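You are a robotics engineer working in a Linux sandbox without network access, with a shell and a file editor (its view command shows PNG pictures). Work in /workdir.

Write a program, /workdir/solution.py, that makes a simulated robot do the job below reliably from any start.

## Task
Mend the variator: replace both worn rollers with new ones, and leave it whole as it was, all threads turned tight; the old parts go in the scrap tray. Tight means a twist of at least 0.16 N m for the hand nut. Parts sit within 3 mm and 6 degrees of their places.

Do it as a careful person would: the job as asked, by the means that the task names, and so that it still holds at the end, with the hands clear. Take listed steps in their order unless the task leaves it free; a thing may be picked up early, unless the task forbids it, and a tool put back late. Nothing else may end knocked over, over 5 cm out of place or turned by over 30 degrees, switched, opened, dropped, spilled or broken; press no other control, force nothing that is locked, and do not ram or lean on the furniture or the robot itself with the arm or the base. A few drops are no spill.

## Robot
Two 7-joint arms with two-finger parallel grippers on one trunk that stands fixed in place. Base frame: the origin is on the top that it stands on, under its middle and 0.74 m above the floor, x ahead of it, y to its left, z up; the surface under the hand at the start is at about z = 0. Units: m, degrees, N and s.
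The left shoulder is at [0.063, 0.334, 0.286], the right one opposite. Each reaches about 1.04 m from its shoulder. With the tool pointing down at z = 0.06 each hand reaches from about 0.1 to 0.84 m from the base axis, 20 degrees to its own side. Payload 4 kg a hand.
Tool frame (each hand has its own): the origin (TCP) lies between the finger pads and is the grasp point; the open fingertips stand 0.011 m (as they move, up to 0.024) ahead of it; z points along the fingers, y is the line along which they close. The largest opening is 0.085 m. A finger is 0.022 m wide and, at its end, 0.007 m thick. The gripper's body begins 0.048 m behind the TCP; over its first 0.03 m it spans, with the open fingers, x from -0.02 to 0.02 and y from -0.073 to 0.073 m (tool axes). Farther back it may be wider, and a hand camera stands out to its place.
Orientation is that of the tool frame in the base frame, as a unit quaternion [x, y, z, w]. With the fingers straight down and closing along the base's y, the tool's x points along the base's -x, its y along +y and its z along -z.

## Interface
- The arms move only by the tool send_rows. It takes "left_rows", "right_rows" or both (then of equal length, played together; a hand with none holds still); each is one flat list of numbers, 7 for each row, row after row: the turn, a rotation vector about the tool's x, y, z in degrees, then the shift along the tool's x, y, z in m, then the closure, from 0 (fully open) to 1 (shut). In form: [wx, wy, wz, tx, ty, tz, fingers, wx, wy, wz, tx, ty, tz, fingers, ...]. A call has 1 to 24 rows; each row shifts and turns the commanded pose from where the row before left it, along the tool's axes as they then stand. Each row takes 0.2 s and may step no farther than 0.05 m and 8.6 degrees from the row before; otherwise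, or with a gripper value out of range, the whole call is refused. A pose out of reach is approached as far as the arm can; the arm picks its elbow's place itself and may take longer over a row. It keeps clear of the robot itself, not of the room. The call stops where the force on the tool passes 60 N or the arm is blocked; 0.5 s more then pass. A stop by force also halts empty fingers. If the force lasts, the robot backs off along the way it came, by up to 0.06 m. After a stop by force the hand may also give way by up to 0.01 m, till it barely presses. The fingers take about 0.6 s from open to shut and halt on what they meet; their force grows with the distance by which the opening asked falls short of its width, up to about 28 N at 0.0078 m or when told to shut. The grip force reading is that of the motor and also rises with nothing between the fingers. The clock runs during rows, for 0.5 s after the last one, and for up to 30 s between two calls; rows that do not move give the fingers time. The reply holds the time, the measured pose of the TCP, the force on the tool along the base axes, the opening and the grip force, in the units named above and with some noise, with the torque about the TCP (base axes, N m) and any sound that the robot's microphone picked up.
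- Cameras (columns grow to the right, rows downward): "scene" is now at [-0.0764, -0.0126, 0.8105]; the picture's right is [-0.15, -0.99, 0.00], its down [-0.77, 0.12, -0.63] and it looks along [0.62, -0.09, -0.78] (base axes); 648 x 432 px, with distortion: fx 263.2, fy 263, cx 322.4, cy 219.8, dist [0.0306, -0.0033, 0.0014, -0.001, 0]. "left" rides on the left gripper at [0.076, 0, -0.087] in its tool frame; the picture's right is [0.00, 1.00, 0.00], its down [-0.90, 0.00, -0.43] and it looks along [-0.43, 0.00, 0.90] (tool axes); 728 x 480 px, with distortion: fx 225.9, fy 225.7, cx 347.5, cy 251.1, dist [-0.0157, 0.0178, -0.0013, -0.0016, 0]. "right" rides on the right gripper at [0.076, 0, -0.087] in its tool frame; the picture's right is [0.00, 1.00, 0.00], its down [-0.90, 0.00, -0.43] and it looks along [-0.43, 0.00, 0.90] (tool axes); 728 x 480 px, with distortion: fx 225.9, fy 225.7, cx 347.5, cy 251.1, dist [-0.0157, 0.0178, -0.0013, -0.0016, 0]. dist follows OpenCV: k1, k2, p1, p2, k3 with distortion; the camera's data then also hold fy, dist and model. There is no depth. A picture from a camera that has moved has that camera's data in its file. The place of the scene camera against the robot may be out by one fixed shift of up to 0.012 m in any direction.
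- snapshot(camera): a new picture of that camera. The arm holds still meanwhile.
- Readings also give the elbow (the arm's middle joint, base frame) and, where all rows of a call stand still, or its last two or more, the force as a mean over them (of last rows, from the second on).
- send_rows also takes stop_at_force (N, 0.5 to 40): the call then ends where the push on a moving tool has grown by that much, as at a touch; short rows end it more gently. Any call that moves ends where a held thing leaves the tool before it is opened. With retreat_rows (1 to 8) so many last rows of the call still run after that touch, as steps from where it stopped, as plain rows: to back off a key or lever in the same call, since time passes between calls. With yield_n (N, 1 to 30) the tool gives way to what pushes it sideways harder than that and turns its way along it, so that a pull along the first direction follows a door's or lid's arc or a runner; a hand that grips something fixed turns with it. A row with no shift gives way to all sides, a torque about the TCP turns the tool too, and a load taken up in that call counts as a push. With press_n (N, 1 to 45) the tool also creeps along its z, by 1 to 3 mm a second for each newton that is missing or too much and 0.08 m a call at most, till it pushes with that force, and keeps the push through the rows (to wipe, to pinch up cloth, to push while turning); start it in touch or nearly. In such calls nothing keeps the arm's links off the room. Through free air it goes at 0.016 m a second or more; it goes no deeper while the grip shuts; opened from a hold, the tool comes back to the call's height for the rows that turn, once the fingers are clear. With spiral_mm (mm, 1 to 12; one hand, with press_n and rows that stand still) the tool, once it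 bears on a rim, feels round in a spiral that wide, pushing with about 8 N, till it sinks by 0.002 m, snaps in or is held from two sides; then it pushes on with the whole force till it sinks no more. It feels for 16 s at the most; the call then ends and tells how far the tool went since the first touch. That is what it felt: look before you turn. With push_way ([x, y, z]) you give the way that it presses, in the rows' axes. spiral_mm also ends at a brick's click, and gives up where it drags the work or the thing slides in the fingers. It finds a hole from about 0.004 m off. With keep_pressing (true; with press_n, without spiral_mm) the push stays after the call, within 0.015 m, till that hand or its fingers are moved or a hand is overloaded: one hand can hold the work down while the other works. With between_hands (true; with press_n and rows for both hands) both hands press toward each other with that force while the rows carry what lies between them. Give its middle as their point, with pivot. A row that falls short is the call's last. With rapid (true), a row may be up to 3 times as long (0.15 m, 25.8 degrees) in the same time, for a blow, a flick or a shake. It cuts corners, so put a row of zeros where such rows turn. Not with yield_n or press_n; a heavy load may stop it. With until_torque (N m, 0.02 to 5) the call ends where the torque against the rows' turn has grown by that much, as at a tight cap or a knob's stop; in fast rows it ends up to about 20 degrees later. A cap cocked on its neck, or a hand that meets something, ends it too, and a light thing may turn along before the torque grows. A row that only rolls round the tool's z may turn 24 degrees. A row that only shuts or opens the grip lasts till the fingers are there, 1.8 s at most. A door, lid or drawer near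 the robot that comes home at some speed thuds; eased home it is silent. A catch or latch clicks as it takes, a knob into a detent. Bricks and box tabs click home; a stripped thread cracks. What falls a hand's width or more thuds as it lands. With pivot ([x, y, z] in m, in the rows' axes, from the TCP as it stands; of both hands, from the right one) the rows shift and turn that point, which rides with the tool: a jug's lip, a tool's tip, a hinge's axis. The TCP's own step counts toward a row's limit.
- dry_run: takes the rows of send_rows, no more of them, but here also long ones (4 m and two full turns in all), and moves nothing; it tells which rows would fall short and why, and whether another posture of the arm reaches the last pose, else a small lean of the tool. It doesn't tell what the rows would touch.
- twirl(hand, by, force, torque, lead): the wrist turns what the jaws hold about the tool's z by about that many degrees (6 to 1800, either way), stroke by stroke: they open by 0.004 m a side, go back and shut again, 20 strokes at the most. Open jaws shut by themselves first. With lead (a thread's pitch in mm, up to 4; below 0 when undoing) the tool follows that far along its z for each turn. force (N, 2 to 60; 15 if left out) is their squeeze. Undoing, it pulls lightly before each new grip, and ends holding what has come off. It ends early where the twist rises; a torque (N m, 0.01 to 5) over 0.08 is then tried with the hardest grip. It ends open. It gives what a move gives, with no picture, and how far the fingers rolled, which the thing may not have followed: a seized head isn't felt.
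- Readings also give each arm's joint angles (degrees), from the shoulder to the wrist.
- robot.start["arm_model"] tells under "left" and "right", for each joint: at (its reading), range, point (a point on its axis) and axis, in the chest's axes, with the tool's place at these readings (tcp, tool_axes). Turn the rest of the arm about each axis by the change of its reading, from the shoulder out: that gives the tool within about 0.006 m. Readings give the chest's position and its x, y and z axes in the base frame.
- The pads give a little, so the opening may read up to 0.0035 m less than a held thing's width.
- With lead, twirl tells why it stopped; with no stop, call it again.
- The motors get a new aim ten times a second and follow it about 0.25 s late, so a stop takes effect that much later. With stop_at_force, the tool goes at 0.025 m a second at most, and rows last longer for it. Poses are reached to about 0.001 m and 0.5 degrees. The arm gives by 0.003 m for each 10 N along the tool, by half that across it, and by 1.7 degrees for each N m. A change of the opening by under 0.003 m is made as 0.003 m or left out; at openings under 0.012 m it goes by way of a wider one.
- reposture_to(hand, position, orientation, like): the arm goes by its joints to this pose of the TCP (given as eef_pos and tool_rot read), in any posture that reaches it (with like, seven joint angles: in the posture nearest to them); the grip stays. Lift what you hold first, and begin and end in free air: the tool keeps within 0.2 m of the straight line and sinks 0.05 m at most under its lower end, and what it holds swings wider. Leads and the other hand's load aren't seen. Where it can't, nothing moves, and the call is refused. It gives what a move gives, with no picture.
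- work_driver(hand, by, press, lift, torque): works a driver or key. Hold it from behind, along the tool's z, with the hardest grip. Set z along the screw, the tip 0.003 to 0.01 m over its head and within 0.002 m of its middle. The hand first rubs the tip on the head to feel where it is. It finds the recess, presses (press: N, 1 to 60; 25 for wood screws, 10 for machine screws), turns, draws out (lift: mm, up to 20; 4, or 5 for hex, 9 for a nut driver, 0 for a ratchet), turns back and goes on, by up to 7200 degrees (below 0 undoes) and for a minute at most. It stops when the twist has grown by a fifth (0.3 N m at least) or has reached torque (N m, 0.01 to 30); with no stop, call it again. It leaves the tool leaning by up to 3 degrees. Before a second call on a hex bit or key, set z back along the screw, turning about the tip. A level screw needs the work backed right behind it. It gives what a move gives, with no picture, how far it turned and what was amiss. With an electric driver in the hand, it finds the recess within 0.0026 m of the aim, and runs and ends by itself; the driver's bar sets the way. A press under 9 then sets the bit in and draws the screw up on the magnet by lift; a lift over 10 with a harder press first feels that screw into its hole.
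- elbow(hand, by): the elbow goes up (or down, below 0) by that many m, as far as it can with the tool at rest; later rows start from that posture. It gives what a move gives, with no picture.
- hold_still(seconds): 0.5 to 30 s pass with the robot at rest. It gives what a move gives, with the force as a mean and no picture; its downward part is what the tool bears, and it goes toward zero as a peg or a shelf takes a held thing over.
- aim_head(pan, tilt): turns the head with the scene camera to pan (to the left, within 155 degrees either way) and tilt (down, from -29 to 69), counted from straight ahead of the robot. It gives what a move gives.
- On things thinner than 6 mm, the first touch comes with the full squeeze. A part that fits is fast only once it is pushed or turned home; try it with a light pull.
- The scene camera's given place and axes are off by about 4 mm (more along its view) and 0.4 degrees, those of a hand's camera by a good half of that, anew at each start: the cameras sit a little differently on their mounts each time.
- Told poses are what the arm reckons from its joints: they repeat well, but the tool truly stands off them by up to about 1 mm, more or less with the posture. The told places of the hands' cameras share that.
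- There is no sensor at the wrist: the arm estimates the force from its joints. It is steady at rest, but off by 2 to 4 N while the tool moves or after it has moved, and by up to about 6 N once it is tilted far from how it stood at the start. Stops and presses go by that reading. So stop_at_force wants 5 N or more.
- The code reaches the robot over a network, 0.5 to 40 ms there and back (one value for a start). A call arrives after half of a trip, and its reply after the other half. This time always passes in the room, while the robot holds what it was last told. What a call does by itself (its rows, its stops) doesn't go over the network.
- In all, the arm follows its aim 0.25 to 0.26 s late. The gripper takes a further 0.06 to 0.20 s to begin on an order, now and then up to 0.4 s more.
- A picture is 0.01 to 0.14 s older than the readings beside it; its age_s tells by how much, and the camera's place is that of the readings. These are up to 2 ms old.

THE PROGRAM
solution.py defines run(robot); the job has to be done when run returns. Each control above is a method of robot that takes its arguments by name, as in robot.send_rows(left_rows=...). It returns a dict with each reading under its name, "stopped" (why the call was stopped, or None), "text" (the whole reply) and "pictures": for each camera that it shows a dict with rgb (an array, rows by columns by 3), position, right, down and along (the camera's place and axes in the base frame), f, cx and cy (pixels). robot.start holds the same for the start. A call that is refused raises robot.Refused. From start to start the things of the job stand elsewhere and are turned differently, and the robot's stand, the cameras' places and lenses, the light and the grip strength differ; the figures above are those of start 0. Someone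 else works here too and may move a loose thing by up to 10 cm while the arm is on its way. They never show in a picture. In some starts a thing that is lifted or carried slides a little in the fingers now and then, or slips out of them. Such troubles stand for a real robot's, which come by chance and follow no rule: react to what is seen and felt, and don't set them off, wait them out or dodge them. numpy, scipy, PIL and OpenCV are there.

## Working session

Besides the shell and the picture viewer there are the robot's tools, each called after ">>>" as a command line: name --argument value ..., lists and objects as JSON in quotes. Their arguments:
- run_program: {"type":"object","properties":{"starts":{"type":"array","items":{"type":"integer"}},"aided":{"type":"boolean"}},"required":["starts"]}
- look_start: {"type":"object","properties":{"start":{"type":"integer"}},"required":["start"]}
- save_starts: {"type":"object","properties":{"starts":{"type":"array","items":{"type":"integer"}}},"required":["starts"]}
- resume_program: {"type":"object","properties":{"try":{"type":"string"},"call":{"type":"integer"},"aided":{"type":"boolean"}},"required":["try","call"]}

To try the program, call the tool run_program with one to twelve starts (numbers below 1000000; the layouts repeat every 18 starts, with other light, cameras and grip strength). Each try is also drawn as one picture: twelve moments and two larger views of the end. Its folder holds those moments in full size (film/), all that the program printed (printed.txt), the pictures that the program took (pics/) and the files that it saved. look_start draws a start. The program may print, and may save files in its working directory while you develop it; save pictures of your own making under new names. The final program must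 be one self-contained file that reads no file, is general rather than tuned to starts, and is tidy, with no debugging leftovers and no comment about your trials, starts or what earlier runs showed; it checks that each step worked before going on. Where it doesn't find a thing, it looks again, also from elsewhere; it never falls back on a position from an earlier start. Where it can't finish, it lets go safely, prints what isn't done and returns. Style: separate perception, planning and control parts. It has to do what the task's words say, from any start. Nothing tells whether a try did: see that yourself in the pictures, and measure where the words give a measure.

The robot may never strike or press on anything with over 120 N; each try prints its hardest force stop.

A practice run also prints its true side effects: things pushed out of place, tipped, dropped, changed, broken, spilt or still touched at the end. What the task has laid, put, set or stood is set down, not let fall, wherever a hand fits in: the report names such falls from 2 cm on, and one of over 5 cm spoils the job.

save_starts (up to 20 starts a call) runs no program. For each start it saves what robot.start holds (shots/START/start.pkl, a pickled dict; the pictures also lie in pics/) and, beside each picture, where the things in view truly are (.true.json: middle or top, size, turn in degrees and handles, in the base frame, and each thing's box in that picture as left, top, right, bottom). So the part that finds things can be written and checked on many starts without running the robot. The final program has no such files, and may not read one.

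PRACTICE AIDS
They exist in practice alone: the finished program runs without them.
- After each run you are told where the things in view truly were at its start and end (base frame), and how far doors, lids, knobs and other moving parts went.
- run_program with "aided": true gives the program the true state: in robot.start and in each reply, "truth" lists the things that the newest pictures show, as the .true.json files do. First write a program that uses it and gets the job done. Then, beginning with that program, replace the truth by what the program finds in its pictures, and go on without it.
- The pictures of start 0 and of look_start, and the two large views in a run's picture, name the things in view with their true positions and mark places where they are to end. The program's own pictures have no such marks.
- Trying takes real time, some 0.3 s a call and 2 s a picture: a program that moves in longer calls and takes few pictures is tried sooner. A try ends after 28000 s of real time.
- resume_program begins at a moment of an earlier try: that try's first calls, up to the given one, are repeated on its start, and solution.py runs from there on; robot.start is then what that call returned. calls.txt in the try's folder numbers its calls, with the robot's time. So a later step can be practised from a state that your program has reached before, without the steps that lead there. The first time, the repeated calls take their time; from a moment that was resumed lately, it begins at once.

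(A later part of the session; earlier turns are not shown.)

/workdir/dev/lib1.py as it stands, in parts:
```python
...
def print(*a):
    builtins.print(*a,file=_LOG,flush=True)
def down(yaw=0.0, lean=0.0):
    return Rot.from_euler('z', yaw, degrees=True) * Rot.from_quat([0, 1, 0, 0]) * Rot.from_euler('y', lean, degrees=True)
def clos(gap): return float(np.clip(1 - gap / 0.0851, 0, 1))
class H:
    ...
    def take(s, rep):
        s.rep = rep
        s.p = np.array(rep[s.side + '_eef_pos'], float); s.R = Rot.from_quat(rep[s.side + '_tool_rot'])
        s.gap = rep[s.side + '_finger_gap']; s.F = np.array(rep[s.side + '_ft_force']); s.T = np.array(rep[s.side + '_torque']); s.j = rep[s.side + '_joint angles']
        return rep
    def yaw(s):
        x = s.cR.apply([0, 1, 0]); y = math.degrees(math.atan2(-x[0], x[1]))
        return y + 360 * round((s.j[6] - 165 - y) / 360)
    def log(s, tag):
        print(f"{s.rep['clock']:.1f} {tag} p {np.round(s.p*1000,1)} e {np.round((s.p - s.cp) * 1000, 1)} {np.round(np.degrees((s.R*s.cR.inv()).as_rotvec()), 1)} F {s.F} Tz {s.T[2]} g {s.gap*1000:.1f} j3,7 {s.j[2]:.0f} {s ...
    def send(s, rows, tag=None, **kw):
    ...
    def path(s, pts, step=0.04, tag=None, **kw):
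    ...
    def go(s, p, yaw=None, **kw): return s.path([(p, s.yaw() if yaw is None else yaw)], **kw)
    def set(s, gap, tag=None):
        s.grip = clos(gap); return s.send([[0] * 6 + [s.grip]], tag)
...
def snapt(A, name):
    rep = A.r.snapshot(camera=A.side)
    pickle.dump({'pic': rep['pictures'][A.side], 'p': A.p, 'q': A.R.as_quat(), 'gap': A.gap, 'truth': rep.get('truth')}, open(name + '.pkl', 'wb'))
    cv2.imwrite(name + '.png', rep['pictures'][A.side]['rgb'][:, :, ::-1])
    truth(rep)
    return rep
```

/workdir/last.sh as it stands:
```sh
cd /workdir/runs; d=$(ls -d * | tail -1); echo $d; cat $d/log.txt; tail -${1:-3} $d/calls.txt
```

```bash
sh /workdir/last.sh 1 | grep -v "roller\|^left_\|^chest\|yaw [-0-9.]* {}" | sed 's/stopped in row/STOP/; s/(right hand): the//' | cut -c1-200
```

```text
009_start0
9.8 rep p [ 520.5 -230.1  299.2] e [ 0.5 -0.1 -0.8] [0.  0.  0.2] F [ 0.1 -1.2  3.1] Tz 0.22 g 85.1 j3,7 2 1  
14.1 at p [ 518.4 -229.3  167.2] e [-0.8 -0.3 -0.3] [ 0. -0. -0.] F [-1.   0.7 -2.5] Tz 0.17 g 45.2 j3,7 31 -124  
19.3 roll p [ 518.6 -229.6  168.8] e [-0.6 -0.6 -0.3] [ 0.1  0.1 -0.1] F [ 1.4 -0.1  2.4] Tz 0.02 g 35.2 j3,7 -44 115  
24.5 ret p [ 518.5 -228.6  168.2] e [-0.7  0.4 -0.9] [-0.1 -0.2 -0.4] F [-0.4  0.5  1.1] Tz 0.21 g 45.2 j3,7 29 -125  
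29.9 roll p [ 520.5 -230.3  170.6] e [ 1.3 -1.3 -0. ] [-0.2 -0.3  0.3] F [ 3.2 -4.6 -0.5] Tz 0.14 g 35.9 j3,7 -44 116  
35.5 ret p [ 519.2 -228.7  170.9] e [0.  0.3 0.3] [-0.1 -0.2 -0. ] F [-0.5 -0.2  1.2] Tz 0.03 g 44.8 j3,7 34 -123  
40.8 roll p [ 520.2 -230.3  172.6] e [ 1.  -1.3  0.4] [-0.1 -0.2  0.3] F [ 3.3 -1.7  1. ] Tz 0.24 g 35.5 j3,7 -40 118  
46.2 ret p [ 518.6 -228.3  172.8] e [-0.6  0.7  0.6] [ 0.  -0.  -0.3] F [0.  0.8 0.5] Tz 0.21 g 45.6 j3,7 37 -121  
51.5 roll p [ 519.9 -230.3  174.8] e [ 0.7 -1.3  1.1] [-0.3 -0.2  0.3] F [ 1.1 -4.3 -0.8] Tz 0.01 g 35.9 j3,7 -36 120  
56.9 ret p [ 518.7 -228.2  174.1] e [-0.5  0.8  0.4] [ 0.3 -0.  -0.3] F [-0.5  0.9  0.2] Tz 0.26 g 45.6 j3,7 36 -121  
62.1 roll p [ 519.4 -229.8  176. ] e [ 0.2 -0.8  0.7] [-0.2 -0.4 -0.1] F [-0.3 -3.6 -0.6] Tz 0.02 g 35.5 j3,7 -80 93  
67.0 ret p [ 519.  -228.7  176.2] e [-0.2  0.3  0.9] [ 0.1 -0.1 -0.2] F [0.7 0.2 2.3] Tz 0.29 g 45.2 j3,7 75 -99  
72.0 roll p [ 519.8 -229.9  178.1] e [ 0.6 -0.9  1.3] [-0.1 -0.2  0.2] F [ 1.5 -3.7 -1.1] Tz 0.12 g 35.5 j3,7 -80 94  
73.7 pull p [ 519.8 -229.9  178.1] e [0. 0. 0.] [0. 0. 0.] F [ 0.5 -1.8 -0.4] Tz 0.19 g 35.5 j3,7 -80 94 STOP 4  force on the tool changed by as much as was asked; the commanded pose now l 
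74.4 back p [ 519.8 -229.9  178.1] e [ 0.6 -0.9  1.3] [-0.2 -0.2 -0.7] F [ 2.8 -5.6  1.4] Tz 0.16 g 35.5 j3,7 -80 94  
79.6 ret p [ 518.1 -227.2  177.7] e [-1.1  1.8  0.9] [ 0.1 -0.1 -0.5] F [-1.5 -2.   1.2] Tz 0.06 g 44.8 j3,7 75 -99  
84.4 roll p [ 520.6 -230.2  179.2] e [ 1.4 -1.2  0.8] [-0.1 -0.2 -0.6] F [ 1.3 -4.9  0.6] Tz 0.21 g 35.9 j3,7 -79 94  
85.9 pull p [ 520.6 -230.2  179.2] e [0. 0. 0.] [0. 0. 0.] F [-1.7 -2.7 -0.1] Tz 0.33 g 35.9 j3,7 -79 95 STOP 4  force on the tool changed by as much as was asked; the commanded pose now l 
86.6 back p [ 520.5 -230.2  179.2] e [ 1.3 -1.2  0.8] [-0.2 -0.3 -0.4] F [ 1.8 -4.5  1.6] Tz 0.31 g 35.9 j3,7 -79 94  
92.0 ret p [ 518.8 -228.   179.4] e [-0.4  1.   1. ] [-0.1 -0.2 -0.4] F [-0.3  0.3  1.1] Tz 0.29 g 44.8 j3,7 80 -96  
96.8 roll p [ 519.1 -229.4  181.1] e [-0.1 -0.4  1.2] [-0.  -0.  -0.1] F [ 0.2 -0.1 -1. ] Tz 0.01 g 35.5 j3,7 -74 98  
98.1 pull p [ 519.1 -229.1  183.3] e [-0.1 -0.1  0.4] [-0.1  0.1 -0.4] F [-0.4  0.1 -0.8] Tz 0.05 g 35.5 j3,7 -74 98  
    T fan pulley [0.52, -0.23, 0.053] yaw 0.0 tilt 0
    T sliding pulley [0.52, -0.23, 0.089] yaw 0.0 tilt 0
    T dust cover [0.52, -0.23, 0.116] yaw 0.0 tilt 0
    T clamp washer [0.52, -0.23, 0.14] yaw 0.0 tilt 0
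    T hand nut [0.519, -0.229, 0.167] yaw 76.0 tilt 0
    T variator stand [0.52, -0.23, 0.082] yaw 0.0 tilt 0
99.7 lift p [ 519.  -228.7  195.2] e [-0.2  0.3  0.3] [-0.1  0.1 -0.4] F [-1.6  0.1 -0.2] Tz 0.31 g 35.5 j3,7 -75 98  
    T hand nut [0.519, -0.229, 0.179] yaw 76.0 tilt 0
102.3 touch p [ 519.2 -229.9  179.4] e [0. 0. 0.] [0. 0. 0.] F [ 0.7 -1.5  1.1] Tz 0.2 g 35.5 j3,7 -74 98 STOP 10  force on the tool changed by as much as was asked; the commanded pose now  
    T hand nut [0.52, -0.23, 0.163] yaw 76.0 tilt 0
107.1 on p [ 519.3 -229.8  178. ] e [0.1 0.1 0.2] [ 0.  -0.1 -0.4] F [ 0.8 -1.9  0.2] Tz 0.34 g 35.5 j3,7 40 -120  
    T hand nut [0.52, -0.23, 0.161] yaw 156.0 tilt 0
108.9 pull p [ 519.3 -229.8  178. ] e [0. 0. 0.] [0. 0. 0.] F [-0.7  0.1  0.5] Tz 0.18 g 35.5 j3,7 40 -120 STOP 4  force on the tool changed by as much as was asked; the commanded pose now l 
114.5 ret p [ 518.8 -229.8  177.8] e [-0.4  0.1 -0. ] [0.4 0.2 0.5] F [-0.3  0.   0.9] Tz -0.04 g 45.2 j3,7 -81 94  
120.2 on p [ 518.7 -230.5  176.5] e [-0.5 -1.5  0.2] [-0.3  0.  -0.2] F [-4.8 -5.3 -0.6] Tz 0.16 g 35.5 j3,7 84 -94  
125.9 ret p [ 519.1 -228.8  176.4] e [-0.1  0.2  0.1] [ 0.3 -0.2  0.8] F [-0.8 -1.2  0.2] Tz 0.24 g 44.8 j3,7 -72 99  
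131.7 on p [ 518.8 -230.1  175.1] e [-0.4 -1.1  0.4] [-0.  -0.3 -0. ] F [-5.5 -6.9  0.7] Tz 0.25 g 35.5 j3,7 82 -94  
137.3 ret p [ 519.  -228.1  174.7] e [-0.2  0.9 -0. ] [0.4 0.  0.5] F [-2.8  1.1  1.7] Tz 0.07 g 44.8 j3,7 -80 94  
143.4 on p [ 518.7 -230.4  174. ] e [-0.5 -1.4  0.8] [-0.1 -0.  -0.2] F [-3.6 -4.3  2.2] Tz 0.16 g 35.5 j3,7 77 -98  
148.7 ret p [ 519.4 -227.7  173. ] e [ 0.2  1.3 -0.2] [ 0.3 -0.1  0.9] F [-2.   1.5 -0.6] Tz 0.22 g 45.6 j3,7 -78 95  
154.6 on p [ 519.  -230.3  172.2] e [-0.2 -1.3  0.6] [ 0.  -0.1 -0.2] F [-3.9 -6.5  1.4] Tz 0.24 g 35.5 j3,7 76 -98  
160.3 ret p [ 519.6 -228.3  171.8] e [0.4 0.7 0.2] [ 0.2 -0.1  0.9] F [-1.8  2.3  2.6] Tz 0.32 g 45.6 j3,7 -79 94  
166.0 on p [ 518.8 -230.   170.2] e [-0.4 -1.   0.1] [ 0.2 -0.1  0.1] F [-1.  -4.5  0.9] Tz 0.15 g 35.5 j3,7 82 -94  
171.7 ret p [ 518.8 -228.3  169.9] e [-0.4  0.7 -0.2] [ 0.2 -0.1  0.5] F [-0.2 -0.6 -1.8] Tz 0.32 g 44.8 j3,7 -81 93  
179.0 on p [ 520.2 -230.1  169.2] e [0. 0. 0.] [0. 0. 0.] F [1.9 0.1 0.4] Tz 0.18 g 35.9 j3,7 -36 -69 STOP 2  torque grew by the amount asked; the commanded pose is now the measured one 
    T fan pulley [0.52, -0.229, 0.053] yaw 0.0 tilt 0
    T sliding pulley [0.52, -0.229, 0.089] yaw 0.0 tilt 0
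    T dust cover [0.52, -0.229, 0.116] yaw 0.0 tilt 0
    T clamp washer [0.52, -0.229, 0.14] yaw 0.0 tilt 0
    T hand nut [0.52, -0.229, 0.154] yaw 4.0 tilt 0
    T variator stand [0.52, -0.229, 0.082] yaw 0.0 tilt 0
 179.0
right_eef_pos: [0.5202, -0.2301, 0.1692]
right_tool_rot: [0.949, -0.314, 0.002, 0.0]
right_ft_force: [1.9, 0.1, 0.4]
right_torque: [-0.18, 0.32, 0.18]
right_finger_gap: 0.0359
right_grip_force: 28.5
right_joint angles: [-10.7, 34.6, -36.0, 93.0, 22.9, 59.7, -68.8]
right_elbow: [0.291, -0.3801, 0.6342]
right joints allow a turn about the tool's z of: [180.0, -280.0]
head pan, tilt: [-8.6, 50.8]
STOP 2  torque grew by the amount asked; the commanded pose is now the measured one
179.8 more p [ 520.2 -230.2  169.2] e [ 0.  -0.1  0. ] [-0.  0. -0.] F [0.7 1.  1.2] Tz 0.03 g 35.9 j3,7 -35 -71  
180.5 more p [ 520.1 -230.2  169.1] e [-0.1 -0.1 -0.1] [-0.   0.  -0.2] F [-0.9  0.5  2. ] Tz 0.21 g 35.9 j3,7 -34 -74  
181.2 more p [ 520.1 -230.3  169.1] e [-0.1 -0.2 -0.1] [-0.   0.   0.1] F [-0.2  1.   1.9] Tz 0.07 g 35.9 j3,7 -33 -76  
181.9 more p [ 520.1 -230.3  169.1] e [-0.1 -0.2 -0.1] [-0.   0.  -0.1] F [-1.2  0.1  0.9] Tz 0.28 g 35.9 j3,7 -32 -79  
182.6 more p [ 520.  -230.3  169.1] e [-0.2 -0.2 -0.1] [-0.  0.  0.] F [-1.5  0.   1.5] Tz 0.07 g 35.9 j3,7 -32 -81  
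183.3 more p [ 520.  -230.4  169.1] e [-0.2 -0.3 -0.1] [-0.  0.  0.] F [-0.9  0.7  0.6] Tz 0.23 g 35.9 j3,7 -31 -84  
184.0 more p [ 519.9 -230.4  169.1] e [-0.3 -0.3 -0.1] [-0.   0.   0.2] F [-0.1  0.6  0.8] Tz 0.24 g 35.9 j3,7 -30 -86  
184.7 more p [ 519.9 -230.4  169.1] e [-0.3 -0.3 -0.1] [-0.   0.  -0.1] F [-1.  -0.1  0.6] Tz 0.21 g 35.9 j3,7 -29 -89  
    T hand nut [0.52, -0.229, 0.153] yaw -20.0 tilt 0
185.7 open p [ 519.9 -230.5  169. ] e [-0.3 -0.4 -0.2] [-0.   0.  -0.1] F [-1.1  0.   0.6] Tz 0.2 g 44.8 j3,7 -29 -89  
63 185.7 s snapshot
```

```bash
cd /workdir/dev
cat > e8.py <<'EOF'
def run(robot):
    L=H(robot,'left'); L.go([0.48,0.15,0.42],0)
    R = H(robot, 'right'); C=np.array([0.5192,-0.229,0]); Z=lambda z:C+[0,0,z]
    R.take(robot.reposture_to(hand='right', position=[0.52,-0.23,0.25], orientation=list(down(-168).as_quat()), like=[12,26,0,89,0,65,0])); R.cp=np.array([0.52,-0.23,0.25]); R.cR=down(-168); R.log('rep')
    R.grip=clos(0.045)
    R.path([(Z(0.2),-168),(Z(0.1675),-168)],tag='at')
    def tq(tag,n=5,pic=False):
        t=[R.T[2]]
        for i in range(n):
            rep=robot.dry_run(right_rows=[0]*6+[R.grip]) if False else robot.aim_head(pan=-8.6,tilt=50.8) if False else robot.hold_still(seconds=0.5)
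            R.take(rep); t.append(R.T[2])
        x=R.R.apply([0,1,0])
        print(f"{R.rep['clock']:.1f}",tag,'yaw',round(math.degrees(math.atan2(-x[0],x[1]))%-360,2),'cmd',round(R.yaw(),2),'T',round(float(np.mean(t)),3),np.round(t,2), [k for k in R.rep if 'mean' in k])
        if pic: snapt(R,'x')
    def roll(deg,per,**kw):
        n=math.ceil(abs(deg)/per); rep=R.send([[0,0,deg/n,0,0,0.002*deg/360/n,R.grip]]*n,**kw)
        if rep['stopped'] or 'sound' in rep['text'] or 'heard' in rep['text']: print('   ',rep['stopped'],[l for l in rep['text'].split('\n') if 'sound' in l or 'heard' in l])
    R.set(0); tq('gripped',3)
    roll(-3,1); tq('undo',3,True)
    roll(-57,10); tq('undo',3,True)
    roll(40,8); tq('do',3)
    for k in range(5):
        roll(6,3); tq('do',3,True)
    roll(-60,10); tq('undo',1,True)
    roll(120,5,until_torque=0.3); tq('until',4,True)
    R.set(0.045); tq('open',4)
    R.set(0); roll(-90,14); 
    roll(180,14,until_torque=0.3); tq('untilfast',4,True)
    R.set(0.045); tq('open',2,True)
    print(robot.dry_run(right_rows=[0,0,0,0,0,0.01,0,0,0,0,-0.6,0,0,0]))
EOF
cat lib1.py e8.py > ../solution.py
```

```text
(no output)
```

>>> run_program --starts '[0,18]' --aided true

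```text
start 0: the program ran to its end; ended at 76 s after 73 calls; force stops 0; side effects: none; picture: runs/010_start0/film.png
truly, at the start (base frame, m): fan pulley middle [0.52, -0.23, 0.053], turned 0.0 degrees; sliding pulley middle [0.52, -0.23, 0.089], turned 0.0 degrees; variator roller middle [0.691, -0.253, 0.02], turned 44.0 degrees; variator roller middle [0.614, -0.189, 0.02], turned -89.0 degrees; dust cover middle [0.52, -0.23, 0.116], turned 0.0 degrees; clamp washer middle [0.52, -0.23, 0.14], turned 0.0 degrees; hand nut middle [0.52, -0.23, 0.152], turned 0.0 degrees; scrap top [0.79, -0.08, 0.013], turned 0.0 degrees; variator leaflet middle [0.563, 0.157, 0.133], turned -9.0 degrees; variator board middle [0.52, -0.155, 0.011], turned 0.0 degrees; variator stand middle [0.52, -0.23, 0.082], turned 0.0 degrees
truly, at the end (base frame, m): fan pulley middle [0.52, -0.23, 0.053], turned 0.0 degrees; sliding pulley middle [0.52, -0.23, 0.089], turned 0.0 degrees; variator roller middle [0.69, -0.252, 0.02], turned 44.0 degrees; variator roller middle [0.614, -0.189, 0.02], turned -89.0 degrees; dust cover middle [0.52, -0.23, 0.116], turned 0.0 degrees; clamp washer middle [0.52, -0.23, 0.14], turned 0.0 degrees; hand nut middle [0.52, -0.23, 0.152], turned 7.0 degrees; scrap top [0.79, -0.08, 0.013], turned 0.0 degrees; variator stand middle [0.52, -0.23, 0.082], turned 0.0 degrees; variator board middle [0.52, -0.155, 0.011], turned 0.0 degrees; scrap tray middle [0.79, -0.08, 0.024], turned 0.0 degrees; variator leaflet middle [0.563, 0.157, 0.133], turned -9.0 degrees

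start 18: the program ran to its end; ended at 75 s after 73 calls; force stops 0; side effects: none; picture: runs/010_start18/film.png
truly, at the start (base frame, m): fan pulley middle [0.52, -0.23, 0.053], turned 0.0 degrees; sliding pulley middle [0.52, -0.23, 0.089], turned 0.0 degrees; variator roller middle [0.691, -0.253, 0.02], turned 44.0 degrees; variator roller middle [0.614, -0.189, 0.02], turned -89.0 degrees; dust cover middle [0.52, -0.23, 0.116], turned 0.0 degrees; clamp washer middle [0.52, -0.23, 0.14], turned 0.0 degrees; hand nut middle [0.52, -0.23, 0.152], turned 0.0 degrees; scrap top [0.79, -0.08, 0.013], turned 0.0 degrees; variator leaflet middle [0.563, 0.157, 0.133], turned -9.0 degrees; variator board middle [0.52, -0.155, 0.011], turned 0.0 degrees; variator stand middle [0.52, -0.23, 0.082], turned 0.0 degrees; scrap tray middle [0.79, -0.08, 0.024], turned 0.0 degrees
truly, at the end (base frame, m): fan pulley middle [0.52, -0.23, 0.053], turned 0.0 degrees; sliding pulley middle [0.52, -0.23, 0.089], turned 0.0 degrees; variator roller middle [0.69, -0.252, 0.02], turned 44.0 degrees; variator roller middle [0.614, -0.189, 0.02], turned -89.0 degrees; dust cover middle [0.52, -0.23, 0.116], turned 0.0 degrees; clamp washer middle [0.52, -0.23, 0.14], turned 0.0 degrees; hand nut middle [0.52, -0.23, 0.152], turned 3.0 degrees; scrap top [0.79, -0.08, 0.013], turned 0.0 degrees; variator stand middle [0.52, -0.23, 0.082], turned 0.0 degrees; variator board middle [0.52, -0.155, 0.011], turned 0.0 degrees; scrap tray middle [0.79, -0.08, 0.024], turned 0.0 degrees; variator leaflet middle [0.563, 0.157, 0.133], turned -9.0 degrees
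```

```bash
cd /workdir/runs; for d in $(ls -d * | tail -2); do echo $d; grep -v "roller" $d/log.txt | cut -c1-600; done; ls -la --time-style=full-iso $(ls -d * | tail -2 | sed 's/$/\/calls.txt/')
```

```text
010_start0
9.2 rep p [ 520.5 -230.4  249.7] e [ 0.5 -0.4 -0.3] [ 0.  -0.1  0.3] F [0.2 0.9 0.5] Tz 0.15 g 85.1 j3,7 1 1  
10.3 at p [ 519.1 -228.8  167.9] e [-0.1  0.2  0.4] [ 0.  -0.1 -0.2] F [-0.9  1.6  0. ] Tz 0.19 g 45.2 j3,7 1 0  
14.7 gripped yaw -168.07 cmd -168.0 T 0.253 [0.25 0.25 0.26 0.25] ['left_mean force', 'right_mean force']
18.8 undo yaw -165.64 cmd -165.0 T 0.025 [0.01 0.01 0.02 0.06] ['left_mean force', 'right_mean force']
    T fan pulley [0.52, -0.23, 0.053] yaw 0.0 tilt 0
    T sliding pulley [0.52, -0.23, 0.089] yaw 0.0 tilt 0
    T dust cover [0.52, -0.23, 0.116] yaw 0.0 tilt 0
    T clamp washer [0.52, -0.23, 0.14] yaw 0.0 tilt 0
    T hand nut [0.52, -0.23, 0.152] yaw 3.0 tilt 0
    T variator stand [0.52, -0.23, 0.082] yaw 0.0 tilt 0
23.6 undo yaw -107.98 cmd -108.0 T 0.135 [0.13 0.13 0.15 0.13] ['left_mean force', 'right_mean force']
    T hand nut [0.52, -0.23, 0.152] yaw 60.0 tilt 0
28.2 do yaw -147.84 cmd -148.0 T 0.357 [0.36 0.35 0.36 0.36] ['left_mean force', 'right_mean force']
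32.1 do yaw -153.65 cmd -154.0 T 0.477 [0.48 0.48 0.48 0.47] ['left_mean force', 'right_mean force']
    T hand nut [0.52, -0.23, 0.152] yaw 15.0 tilt 0
36.1 do yaw -159.61 cmd -160.0 T 0.35 [0.38 0.39 0.32 0.31] ['left_mean force', 'right_mean force']
    T hand nut [0.52, -0.23, 0.152] yaw 9.0 tilt 0
40.0 do yaw -165.64 cmd -166.0 T 0.45 [0.46 0.48 0.44 0.42] ['left_mean force', 'right_mean force']
44.0 do yaw -170.94 cmd -172.0 T 0.68 [0.69 0.7  0.69 0.64] ['left_mean force', 'right_mean force']
    T hand nut [0.52, -0.23, 0.152] yaw 0.0 tilt 0
48.0 do yaw -177.14 cmd -178.0 T 0.518 [0.53 0.53 0.53 0.48] ['left_mean force', 'right_mean force']
50.7 undo yaw -118.25 cmd -118.0 T 0.155 [0.16 0.15] ['left_mean force', 'right_mean force']
    T hand nut [0.52, -0.23, 0.152] yaw 50.0 tilt 0
    stopped in row 9 (right hand): the torque grew by the amount asked; the commanded pose is now the measured one []
57.5 until yaw -159.96 cmd -159.96 T 0.146 [0.14 0.17 0.13 0.15 0.14] ['left_mean force', 'right_mean force']
    T hand nut [0.52, -0.23, 0.152] yaw 8.0 tilt 0
62.7 open yaw -159.96 cmd -159.96 T 0.28 [0.28 0.28 0.28 0.27 0.29] ['left_mean force', 'right_mean force']
    stopped in row 8 (right hand): the torque grew by the amount asked; the commanded pose is now the measured one []
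72.6 untilfast yaw -160.77 cmd -160.89 T -0.046 [-0.08 -0.08 -0.04 -0.07  0.04] ['left_mean force', 'right_mean force']
    T hand nut [0.52, -0.23, 0.152] yaw 7.0 tilt 0
75.5 open yaw -160.3 cmd -160.89 T 0.173 [0.16 0.19 0.17] ['left_mean force', 'right_mean force']
010_start18
9.3 rep p [ 519.9 -230.2  250. ] e [-0.1 -0.2  0. ] [-0.   0.1 -0.2] F [ 0.7 -1.5 -0.1] Tz -0.12 g 85.1 j3,7 1 0  
10.4 at p [ 519.3 -228.9  167.9] e [0.1 0.1 0.4] [-0.   0.2 -0.2] F [ 1.3 -0.3  0.5] Tz -0.11 g 45.1 j3,7 1 -0  
14.8 gripped yaw -168.07 cmd -168.0 T -0.075 [-0.08 -0.05 -0.09 -0.08] ['left_mean force', 'right_mean force']
19.0 undo yaw -165.75 cmd -165.0 T -0.425 [-0.45 -0.4  -0.42 -0.43] ['left_mean force', 'right_mean force']
    T fan pulley [0.52, -0.23, 0.053] yaw 0.0 tilt 0
    T sliding pulley [0.52, -0.23, 0.089] yaw 0.0 tilt 0
    T dust cover [0.52, -0.23, 0.116] yaw 0.0 tilt 0
    T clamp washer [0.52, -0.23, 0.14] yaw 0.0 tilt 0
    T hand nut [0.52, -0.23, 0.152] yaw 2.0 tilt 0
    T variator stand [0.52, -0.23, 0.082] yaw 0.0 tilt 0
23.8 undo yaw -108.3 cmd -108.0 T -0.163 [-0.16 -0.17 -0.15 -0.17] ['left_mean force', 'right_mean force']
    T hand nut [0.52, -0.23, 0.152] yaw 60.0 tilt 0
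28.3 do yaw -147.7 cmd -148.0 T 0.085 [0.07 0.12 0.06 0.09] ['left_mean force', 'right_mean force']
32.3 do yaw -153.51 cmd -154.0 T 0.08 [0.09 0.07 0.06 0.1 ] ['left_mean force', 'right_mean force']
    T hand nut [0.52, -0.23, 0.152] yaw 14.0 tilt 0
36.3 do yaw -159.49 cmd -160.0 T 0.125 [0.14 0.14 0.09 0.13] ['left_mean force', 'right_mean force']
    T hand nut [0.52, -0.23, 0.152] yaw 8.0 tilt 0
40.3 do yaw -165.52 cmd -166.0 T 0.155 [0.17 0.16 0.13 0.16] ['left_mean force', 'right_mean force']
    T hand nut [0.52, -0.23, 0.152] yaw 3.0 tilt 0
44.2 do yaw -171.05 cmd -172.0 T 0.462 [0.46 0.48 0.47 0.44] ['left_mean force', 'right_mean force']
    T hand nut [0.52, -0.23, 0.152] yaw 0.0 tilt 0
48.2 do yaw -177.14 cmd -178.0 T 0.422 [0.37 0.45 0.43 0.44] ['left_mean force', 'right_mean force']
51.1 undo yaw -117.9 cmd -118.0 T -0.15 [-0.15 -0.15] ['left_mean force', 'right_mean force']
    T hand nut [0.52, -0.23, 0.152] yaw 50.0 tilt 0
    stopped in row 9 (right hand): the torque grew by the amount asked; the commanded pose is now the measured one []
57.8 until yaw -156.57 cmd -156.57 T -0.102 [-0.2  -0.17 -0.05 -0.04 -0.05] ['left_mean force', 'right_mean force']
    T hand nut [0.52, -0.23, 0.152] yaw 11.0 tilt 0
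62.8 open yaw -156.57 cmd -156.57 T -0.01 [ 0.    0.   -0.03 -0.01 -0.01] ['left_mean force', 'right_mean force']
    stopped in row 9 (right hand): the torque grew by the amount asked; the commanded pose is now the measured one []
72.5 untilfast yaw -165.07 cmd -165.29 T -0.264 [-0.25 -0.3  -0.29 -0.22 -0.26] ['left_mean force', 'right_mean force']
75.4 open yaw -164.6 cmd -165.29 T -0.053 [-0.05 -0.05 -0.06] ['left_mean force', 'right_mean force']
-rw-r--r-- 1 agent agent 1481 1970-01-01 00:00:00.000000000 +0000 010_start0/calls.txt
-rw-r--r-- 1 agent agent 1481 1970-01-01 00:00:00.000000000 +0000 010_start18/calls.txt
```

```bash
cd /workdir && ls && cat dev/lib1.py && cat dev/geo.py
```

```text
dev
last.sh
m_left0.png
m_left1.png
m_right0.png
m_right1.png
m_scene0.png
m_scene1.png
mont.py
pics
runs
shots
solution.py
start0
v.png
v1.png
v2.png
import numpy as np, cv2, math, pickle, json, builtins, time
from scipy.spatial.transform import Rotation as Rot
np.set_printoptions(suppress=True, linewidth=200)
_LOG=open('log.txt','w')
def print(*a):
    builtins.print(*a,file=_LOG,flush=True)
def down(yaw=0.0, lean=0.0):
    return Rot.from_euler('z', yaw, degrees=True) * Rot.from_quat([0, 1, 0, 0]) * Rot.from_euler('y', lean, degrees=True)
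def clos(gap): return float(np.clip(1 - gap / 0.0851, 0, 1))
class H:
    def __init__(s, robot, side):
        s.r, s.side = robot, side
        s.take(robot.start); s.sync(); s.grip = clos(s.gap)
    def sync(s): s.cp, s.cR = s.p.copy(), s.R
    def take(s, rep):
        s.rep = rep
        s.p = np.array(rep[s.side + '_eef_pos'], float); s.R = Rot.from_quat(rep[s.side + '_tool_rot'])
        s.gap = rep[s.side + '_finger_gap']; s.F = np.array(rep[s.side + '_ft_force']); s.T = np.array(rep[s.side + '_torque']); s.j = rep[s.side + '_joint angles']
        return rep
    def yaw(s):
        x = s.cR.apply([0, 1, 0]); y = math.degrees(math.atan2(-x[0], x[1]))
        return y + 360 * round((s.j[6] - 165 - y) / 360)
    def log(s, tag):
        print(f"{s.rep['clock']:.1f} {tag} p {np.round(s.p*1000,1)} e {np.round((s.p - s.cp) * 1000, 1)} {np.round(np.degrees((s.R*s.cR.inv()).as_rotvec()), 1)} F {s.F} Tz {s.T[2]} g {s.gap*1000:.1f} j3,7 {s.j[2]:.0f} {s.j[6]:.0f}", (s.rep['stopped'] or '')[:110], s.rep.get('sound',''))
    def send(s, rows, tag=None, **kw):
        for i in range(0, len(rows), 24):
            part = rows[i:i + 24]
            rep = s.take(s.r.send_rows(**{s.side + '_rows': [float(v) for r in part for v in r]}, **kw))
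            for r in part:
                s.cp = s.cp + s.cR.apply(r[3:6]); s.cR = s.cR * Rot.from_rotvec(np.radians(r[:3]))
            if rep['stopped']:
                s.sync(); break
        if tag: s.log(tag)
        return rep
    def path(s, pts, step=0.04, tag=None, **kw):
        rows = []; p0, R0, y0 = s.cp, s.cR, s.yaw()
        for p, yaw in pts:
            p = np.array(p, float)
            n = max(1, math.ceil(np.linalg.norm(p - p0) / step), math.ceil(abs(yaw - y0) / 8.0))
            pa, ya = p0, y0
            for i in range(1, n + 1):
                p1, R1 = pa + (p - pa) * i / n, down(ya + (yaw - ya) * i / n)
                rows.append([*np.degrees((R0.inv() * R1).as_rotvec()), *R0.inv().apply(p1 - p0), s.grip]); p0, R0 = p1, R1
            y0 = yaw
        return s.send(rows, tag, **kw)
    def go(s, p, yaw=None, **kw): return s.path([(p, s.yaw() if yaw is None else yaw)], **kw)
    def set(s, gap, tag=None):
        s.grip = clos(gap); return s.send([[0] * 6 + [s.grip]], tag)
_last = {}
def truth(rep):
    t = rep.get('truth')
    if isinstance(t, dict): t = t.get('things', t)
    for x in t or []:
        if any(k in x['name'] for k in ['leaflet', 'board', 'scrap']): continue
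        line = f"{x['name']} {x['centre']} yaw {x['yaw']} tilt {x['tilt']}"
        if line not in _last: print('    T', line)
        _last[line] = 1
def snapt(A, name):
    rep = A.r.snapshot(camera=A.side)
    pickle.dump({'pic': rep['pictures'][A.side], 'p': A.p, 'q': A.R.as_quat(), 'gap': A.gap, 'truth': rep.get('truth')}, open(name + '.pkl', 'wb'))
    cv2.imwrite(name + '.png', rep['pictures'][A.side]['rgb'][:, :, ::-1])
    truth(rep)
    return rep
import numpy as np, cv2, pickle, glob
from scipy.spatial.transform import Rotation as Rot
from scipy.optimize import least_squares
np.set_printoptions(suppress=True, linewidth=200, precision=3)
def load(run,name):
    return pickle.load(open(glob.glob(f'/workdir/runs/{run}*/{name}.pkl')[0],'rb'))
class V:
    def __init__(s,d,cal=np.zeros(6)):
        s.d=d; p=d['pic']; s.rgb=p['rgb']; s.p=p
        s.img=cv2.GaussianBlur(s.rgb.astype(np.float32),(0,0),0.7)
        s.R0=np.array([p['right'],p['down'],p['along']]).T; s.t0=np.array(p['position']); s.set(cal)
    def set(s,cal):
        s.R=s.R0@Rot.from_rotvec(cal[3:]).as_matrix(); s.t=s.t0+s.R0@cal[:3]; return s
    def proj(s,P):
        c=(np.asarray(P)-s.t)@s.R; x,y=c[...,0]/c[...,2],c[...,1]/c[...,2]
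        k1,k2,p1,p2,k3=s.p['dist']; r2=x*x+y*y; f=1+r2*(k1+r2*(k2+r2*k3))
        return np.stack([s.p['f']*(x*f+2*p1*x*y+p2*(r2+2*x*x))+s.p['cx'],s.p['fy']*(y*f+p1*(r2+2*y*y)+2*p2*x*y)+s.p['cy']],-1)
    def ray(s,uv):
        K=np.array([[s.p['f'],0,s.p['cx']],[0,s.p['fy'],s.p['cy']],[0,0,1]])
        n=cv2.undistortPoints(np.asarray(uv,float).reshape(-1,1,2),K,np.array(s.p['dist'],float)).reshape(-1,2)
        return np.c_[n,np.ones(len(n))]@s.R.T
    def on(s,uv,z):
        r=s.ray(uv); return s.t+r*((z-s.t[2])/r[:,2])[:,None]
    def ortho(s,c,z,half=0.08,res=0.00025):
        g=np.arange(-half,half,res); X,Y=np.meshgrid(g,-g)
        uv=s.proj(np.stack([X+c[0],Y+c[1],np.full_like(X,z)],-1)).astype(np.float32)
        return cv2.remap(s.rgb,uv[...,0],uv[...,1],cv2.INTER_CUBIC)
def circ(c,r,z,a): return np.stack([c[0]+r*np.cos(a),c[1]+r*np.sin(a),np.full_like(a,z)],-1)
def edges(v,P,Pn,w=4):
    uv=v.proj(P); n=v.proj(Pn)-uv; n=np.c_[n[:,1],-n[:,0]]; n/=np.linalg.norm(n,axis=1)[:,None]
    t=np.arange(-w-1,w+1.01,0.25); S=(uv[:,None]+t[None,:,None]*n[:,None]).astype(np.float32)
    I=cv2.remap(v.img,S[...,0],S[...,1],cv2.INTER_LINEAR)
    g=np.linalg.norm(I[:,8:]-I[:,:-8],axis=2); tt=t[4:-4]
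    k=g.argmax(1); ok=(k>0)&(k<len(tt)-1)&(uv[:,0]>8)&(uv[:,0]<720)&(uv[:,1]>8)&(uv[:,1]<470)
    k=np.clip(k,1,len(tt)-2); i=np.arange(len(k)); a,b,c=g[i,k-1],g[i,k],g[i,k+1]
    d=tt[k]+0.25*0.5*(a-c)/np.minimum(a-2*b+c,-1e-6)
    ok&=(b>12)&(I.sum(2).min(1)>75)
    return uv+d[:,None]*n,n,ok
```

```bash
cd /workdir && cat dev/g2.py && cat mont.py && cat last.sh && ls runs 2>/dev/null; nproc; free -g; ls dev
```

```text
from geo import *
C=np.array([0.52,-0.23])
vs=[V(load(r,n)) for r,n in [('002','a'),('002','c'),('003','a'),('003','b'),('005','h'),('005','h2'),('006','c0'),('006','c1'),('005','g'),('005','g2')]]
a=np.linspace(0,2*np.pi,180,endpoint=False)
x=np.r_[np.zeros(6),0.0716,0.126,0,0]
for it,w in enumerate([8,5,3,2]):
    E=[edges(v.set(x[:6]),circ(C+x[8:],x[6],x[7],a),circ(C+x[8:],x[6],x[7],a+0.01),w) for v in vs]
    def f(x,split=False):
        r=[((v.set(x[:6]).proj(circ(C+x[8:],x[6],x[7],a))-e)*n).sum(1)[ok] for v,(e,n,ok) in zip(vs,E)]
        return r if split else np.concatenate(r+[x[:3]/0.002,np.degrees(x[3:6])/0.25,[(x[7]-0.126)/0.00005]])
    x=least_squares(f,x,loss='soft_l1',f_scale=0.3,x_scale=1e-3).x
print(x[:3]*1e3,np.degrees(x[3:6]),x[6:]*1e3,[(len(r),round(float(np.median(abs(r))),2)) for r in f(x,True)])
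np.save('cal0.npy',x[:6])
cal=x[:6]; C=C+x[8:]
vs=[V(load('007',n),cal) for n in ['r0','r1','r2','r3','r4']]
# scan (r,z) for circle edges
rs=np.arange(0.003,0.075,0.00025); zs=np.arange(0.08,0.16,0.0005)
def scan(vs,C,rs,zs):
  S=np.ones((len(zs),len(rs)))
  a=np.linspace(0,2*np.pi,90,endpoint=False)
  for v in vs:
    for i,z in enumerate(zs):
        P=np.stack([C[0]+rs[:,None]*np.cos(a),C[1]+rs[:,None]*np.sin(a),np.full((len(rs),len(a)),z)],-1)
        uv=v.proj(P).astype(np.float32); I=cv2.remap(v.img,uv[...,0],uv[...,1],cv2.INTER_LINEAR)
        g=np.zeros((len(rs),len(a))); g[1:-1]=np.linalg.norm(I[2:]-I[:-2],axis=2)
        S[i]*=(np.sqrt(g).mean(1))**(2/len(vs))
  return S
from scipy.ndimage import maximum_filter
def peaks(S,n=12):
  m=(S==maximum_filter(S,(7,5))); idx=np.argwhere(m); idx=idx[np.argsort(-S[m])][:n]
  print([(round(rs[j]*1e3,2),round(zs[i]*1e3,1),round(S[i,j],1)) for i,j in idx].__repr__().replace('np.float64',''))
S=scan(vs,C,rs,zs); peaks(S)
vs2=[V(load('006',n),cal) for n in ['r0','r1','r2','r3']]
S2=scan(vs2,C,rs,zs); peaks(S2)
vs3=[V(load(r,n),cal) for r,n in [('005','h'),('005','h2'),('005','g'),('005','g2')]]; S3=scan(vs3,C,rs,zs); peaks(S3,7)
vs4=[V(load(r,n),cal) for r,n in [('006','c0'),('006','c1'),('006','w1'),('006','w2')]]; S4=scan(vs4,C,rs,zs); peaks(S4,7)
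zs=np.arange(0.1,0.17,0.0005)
vs5=[V(load(r,n),cal) for r,n in [('002','a'),('002','b'),('003','a'),('003','b'),('003','c')]]; S5=scan(vs5,C,rs,zs); peaks(S5,7)
# walls: scan (lateral,z) in 3 radial bands
ls=np.arange(0.006,0.016,0.0001); zs=np.arange(0.085,0.11,0.00025); rs=ls
for band in [(0.028,0.04),(0.04,0.052),(0.052,0.063)]:
  S=np.zeros((len(zs),len(ls)))
  rr=np.linspace(*band,12)
  for v in vs:
    for k in range(6):
      for sg in (1,-1):
        u=np.array([np.cos(k*np.pi/3),np.sin(k*np.pi/3)]); w=sg*np.array([-u[1],u[0]])
        for i,z in enumerate(zs):
            xy=C+rr[None,:,None]*u+ls[:,None,None]*w
            uv=v.proj(np.concatenate([xy,np.full(xy.shape[:2]+(1,),z)],-1)).astype(np.float32)
            I=cv2.remap(v.img,uv[...,0],uv[...,1],cv2.INTER_LINEAR).mean(2).mean(1)
            S[i,2:-2]+=np.sqrt(abs(I[4:]-I[:-4]))
  peaks(S,4)
import sys,cv2,numpy as np,glob,os
# usage: mont.py run names(comma) [x0 y0 x1 y1 scale] [cols]
run=sorted(glob.glob('/workdir/runs/*'))[-1] if sys.argv[1]=='-' else glob.glob(f'/workdir/runs/{sys.argv[1]}*')[0]
names=sys.argv[2].split(',')
a=sys.argv[3:]
box=[int(v) for v in a[:4]] if len(a)>=5 else [0,0,728,480]
sc=float(a[4]) if len(a)>=5 else 1
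cols=int(a[5]) if len(a)>5 else 2
ims=[]
for n in names:
    f=f'{run}/{n}.png' if os.path.exists(f'{run}/{n}.png') else glob.glob(f'{run}/pics/{n}*.png')[0]
    im=cv2.imread(f)[box[1]:box[3],box[0]:box[2]]
    im=cv2.resize(im,None,fx=sc,fy=sc,interpolation=cv2.INTER_CUBIC)
    cv2.putText(im,n,(4,16),0,0.55,(255,255,255),1); ims.append(im)
cols=min(cols,len(ims))
while len(ims)%cols: ims.append(np.zeros_like(ims[0]))
cv2.imwrite('/workdir/v.png',np.vstack([np.hstack(ims[i:i+cols]) for i in range(0,len(ims),cols)]))
cd /workdir/runs; d=$(ls -d * | tail -1); echo $d; cat $d/log.txt; tail -${1:-3} $d/calls.txt
002_start0
003_start0
004_start0
005_start0
006_start0
007_start0
008_start0
009_start0
010_start0
010_start18
2
               total        used        free      shared  buff/cache   available
Mem:               3           0           3           0           0           3
Swap:              0           0           0
cal0.npy
e1.py
e2.py
e3.py
e4.py
e5.py
e6.py
e7.py
e8.py
g1.py
g2.py
g3.py
geo.py
kin.py
lib0.py
lib1.py
```

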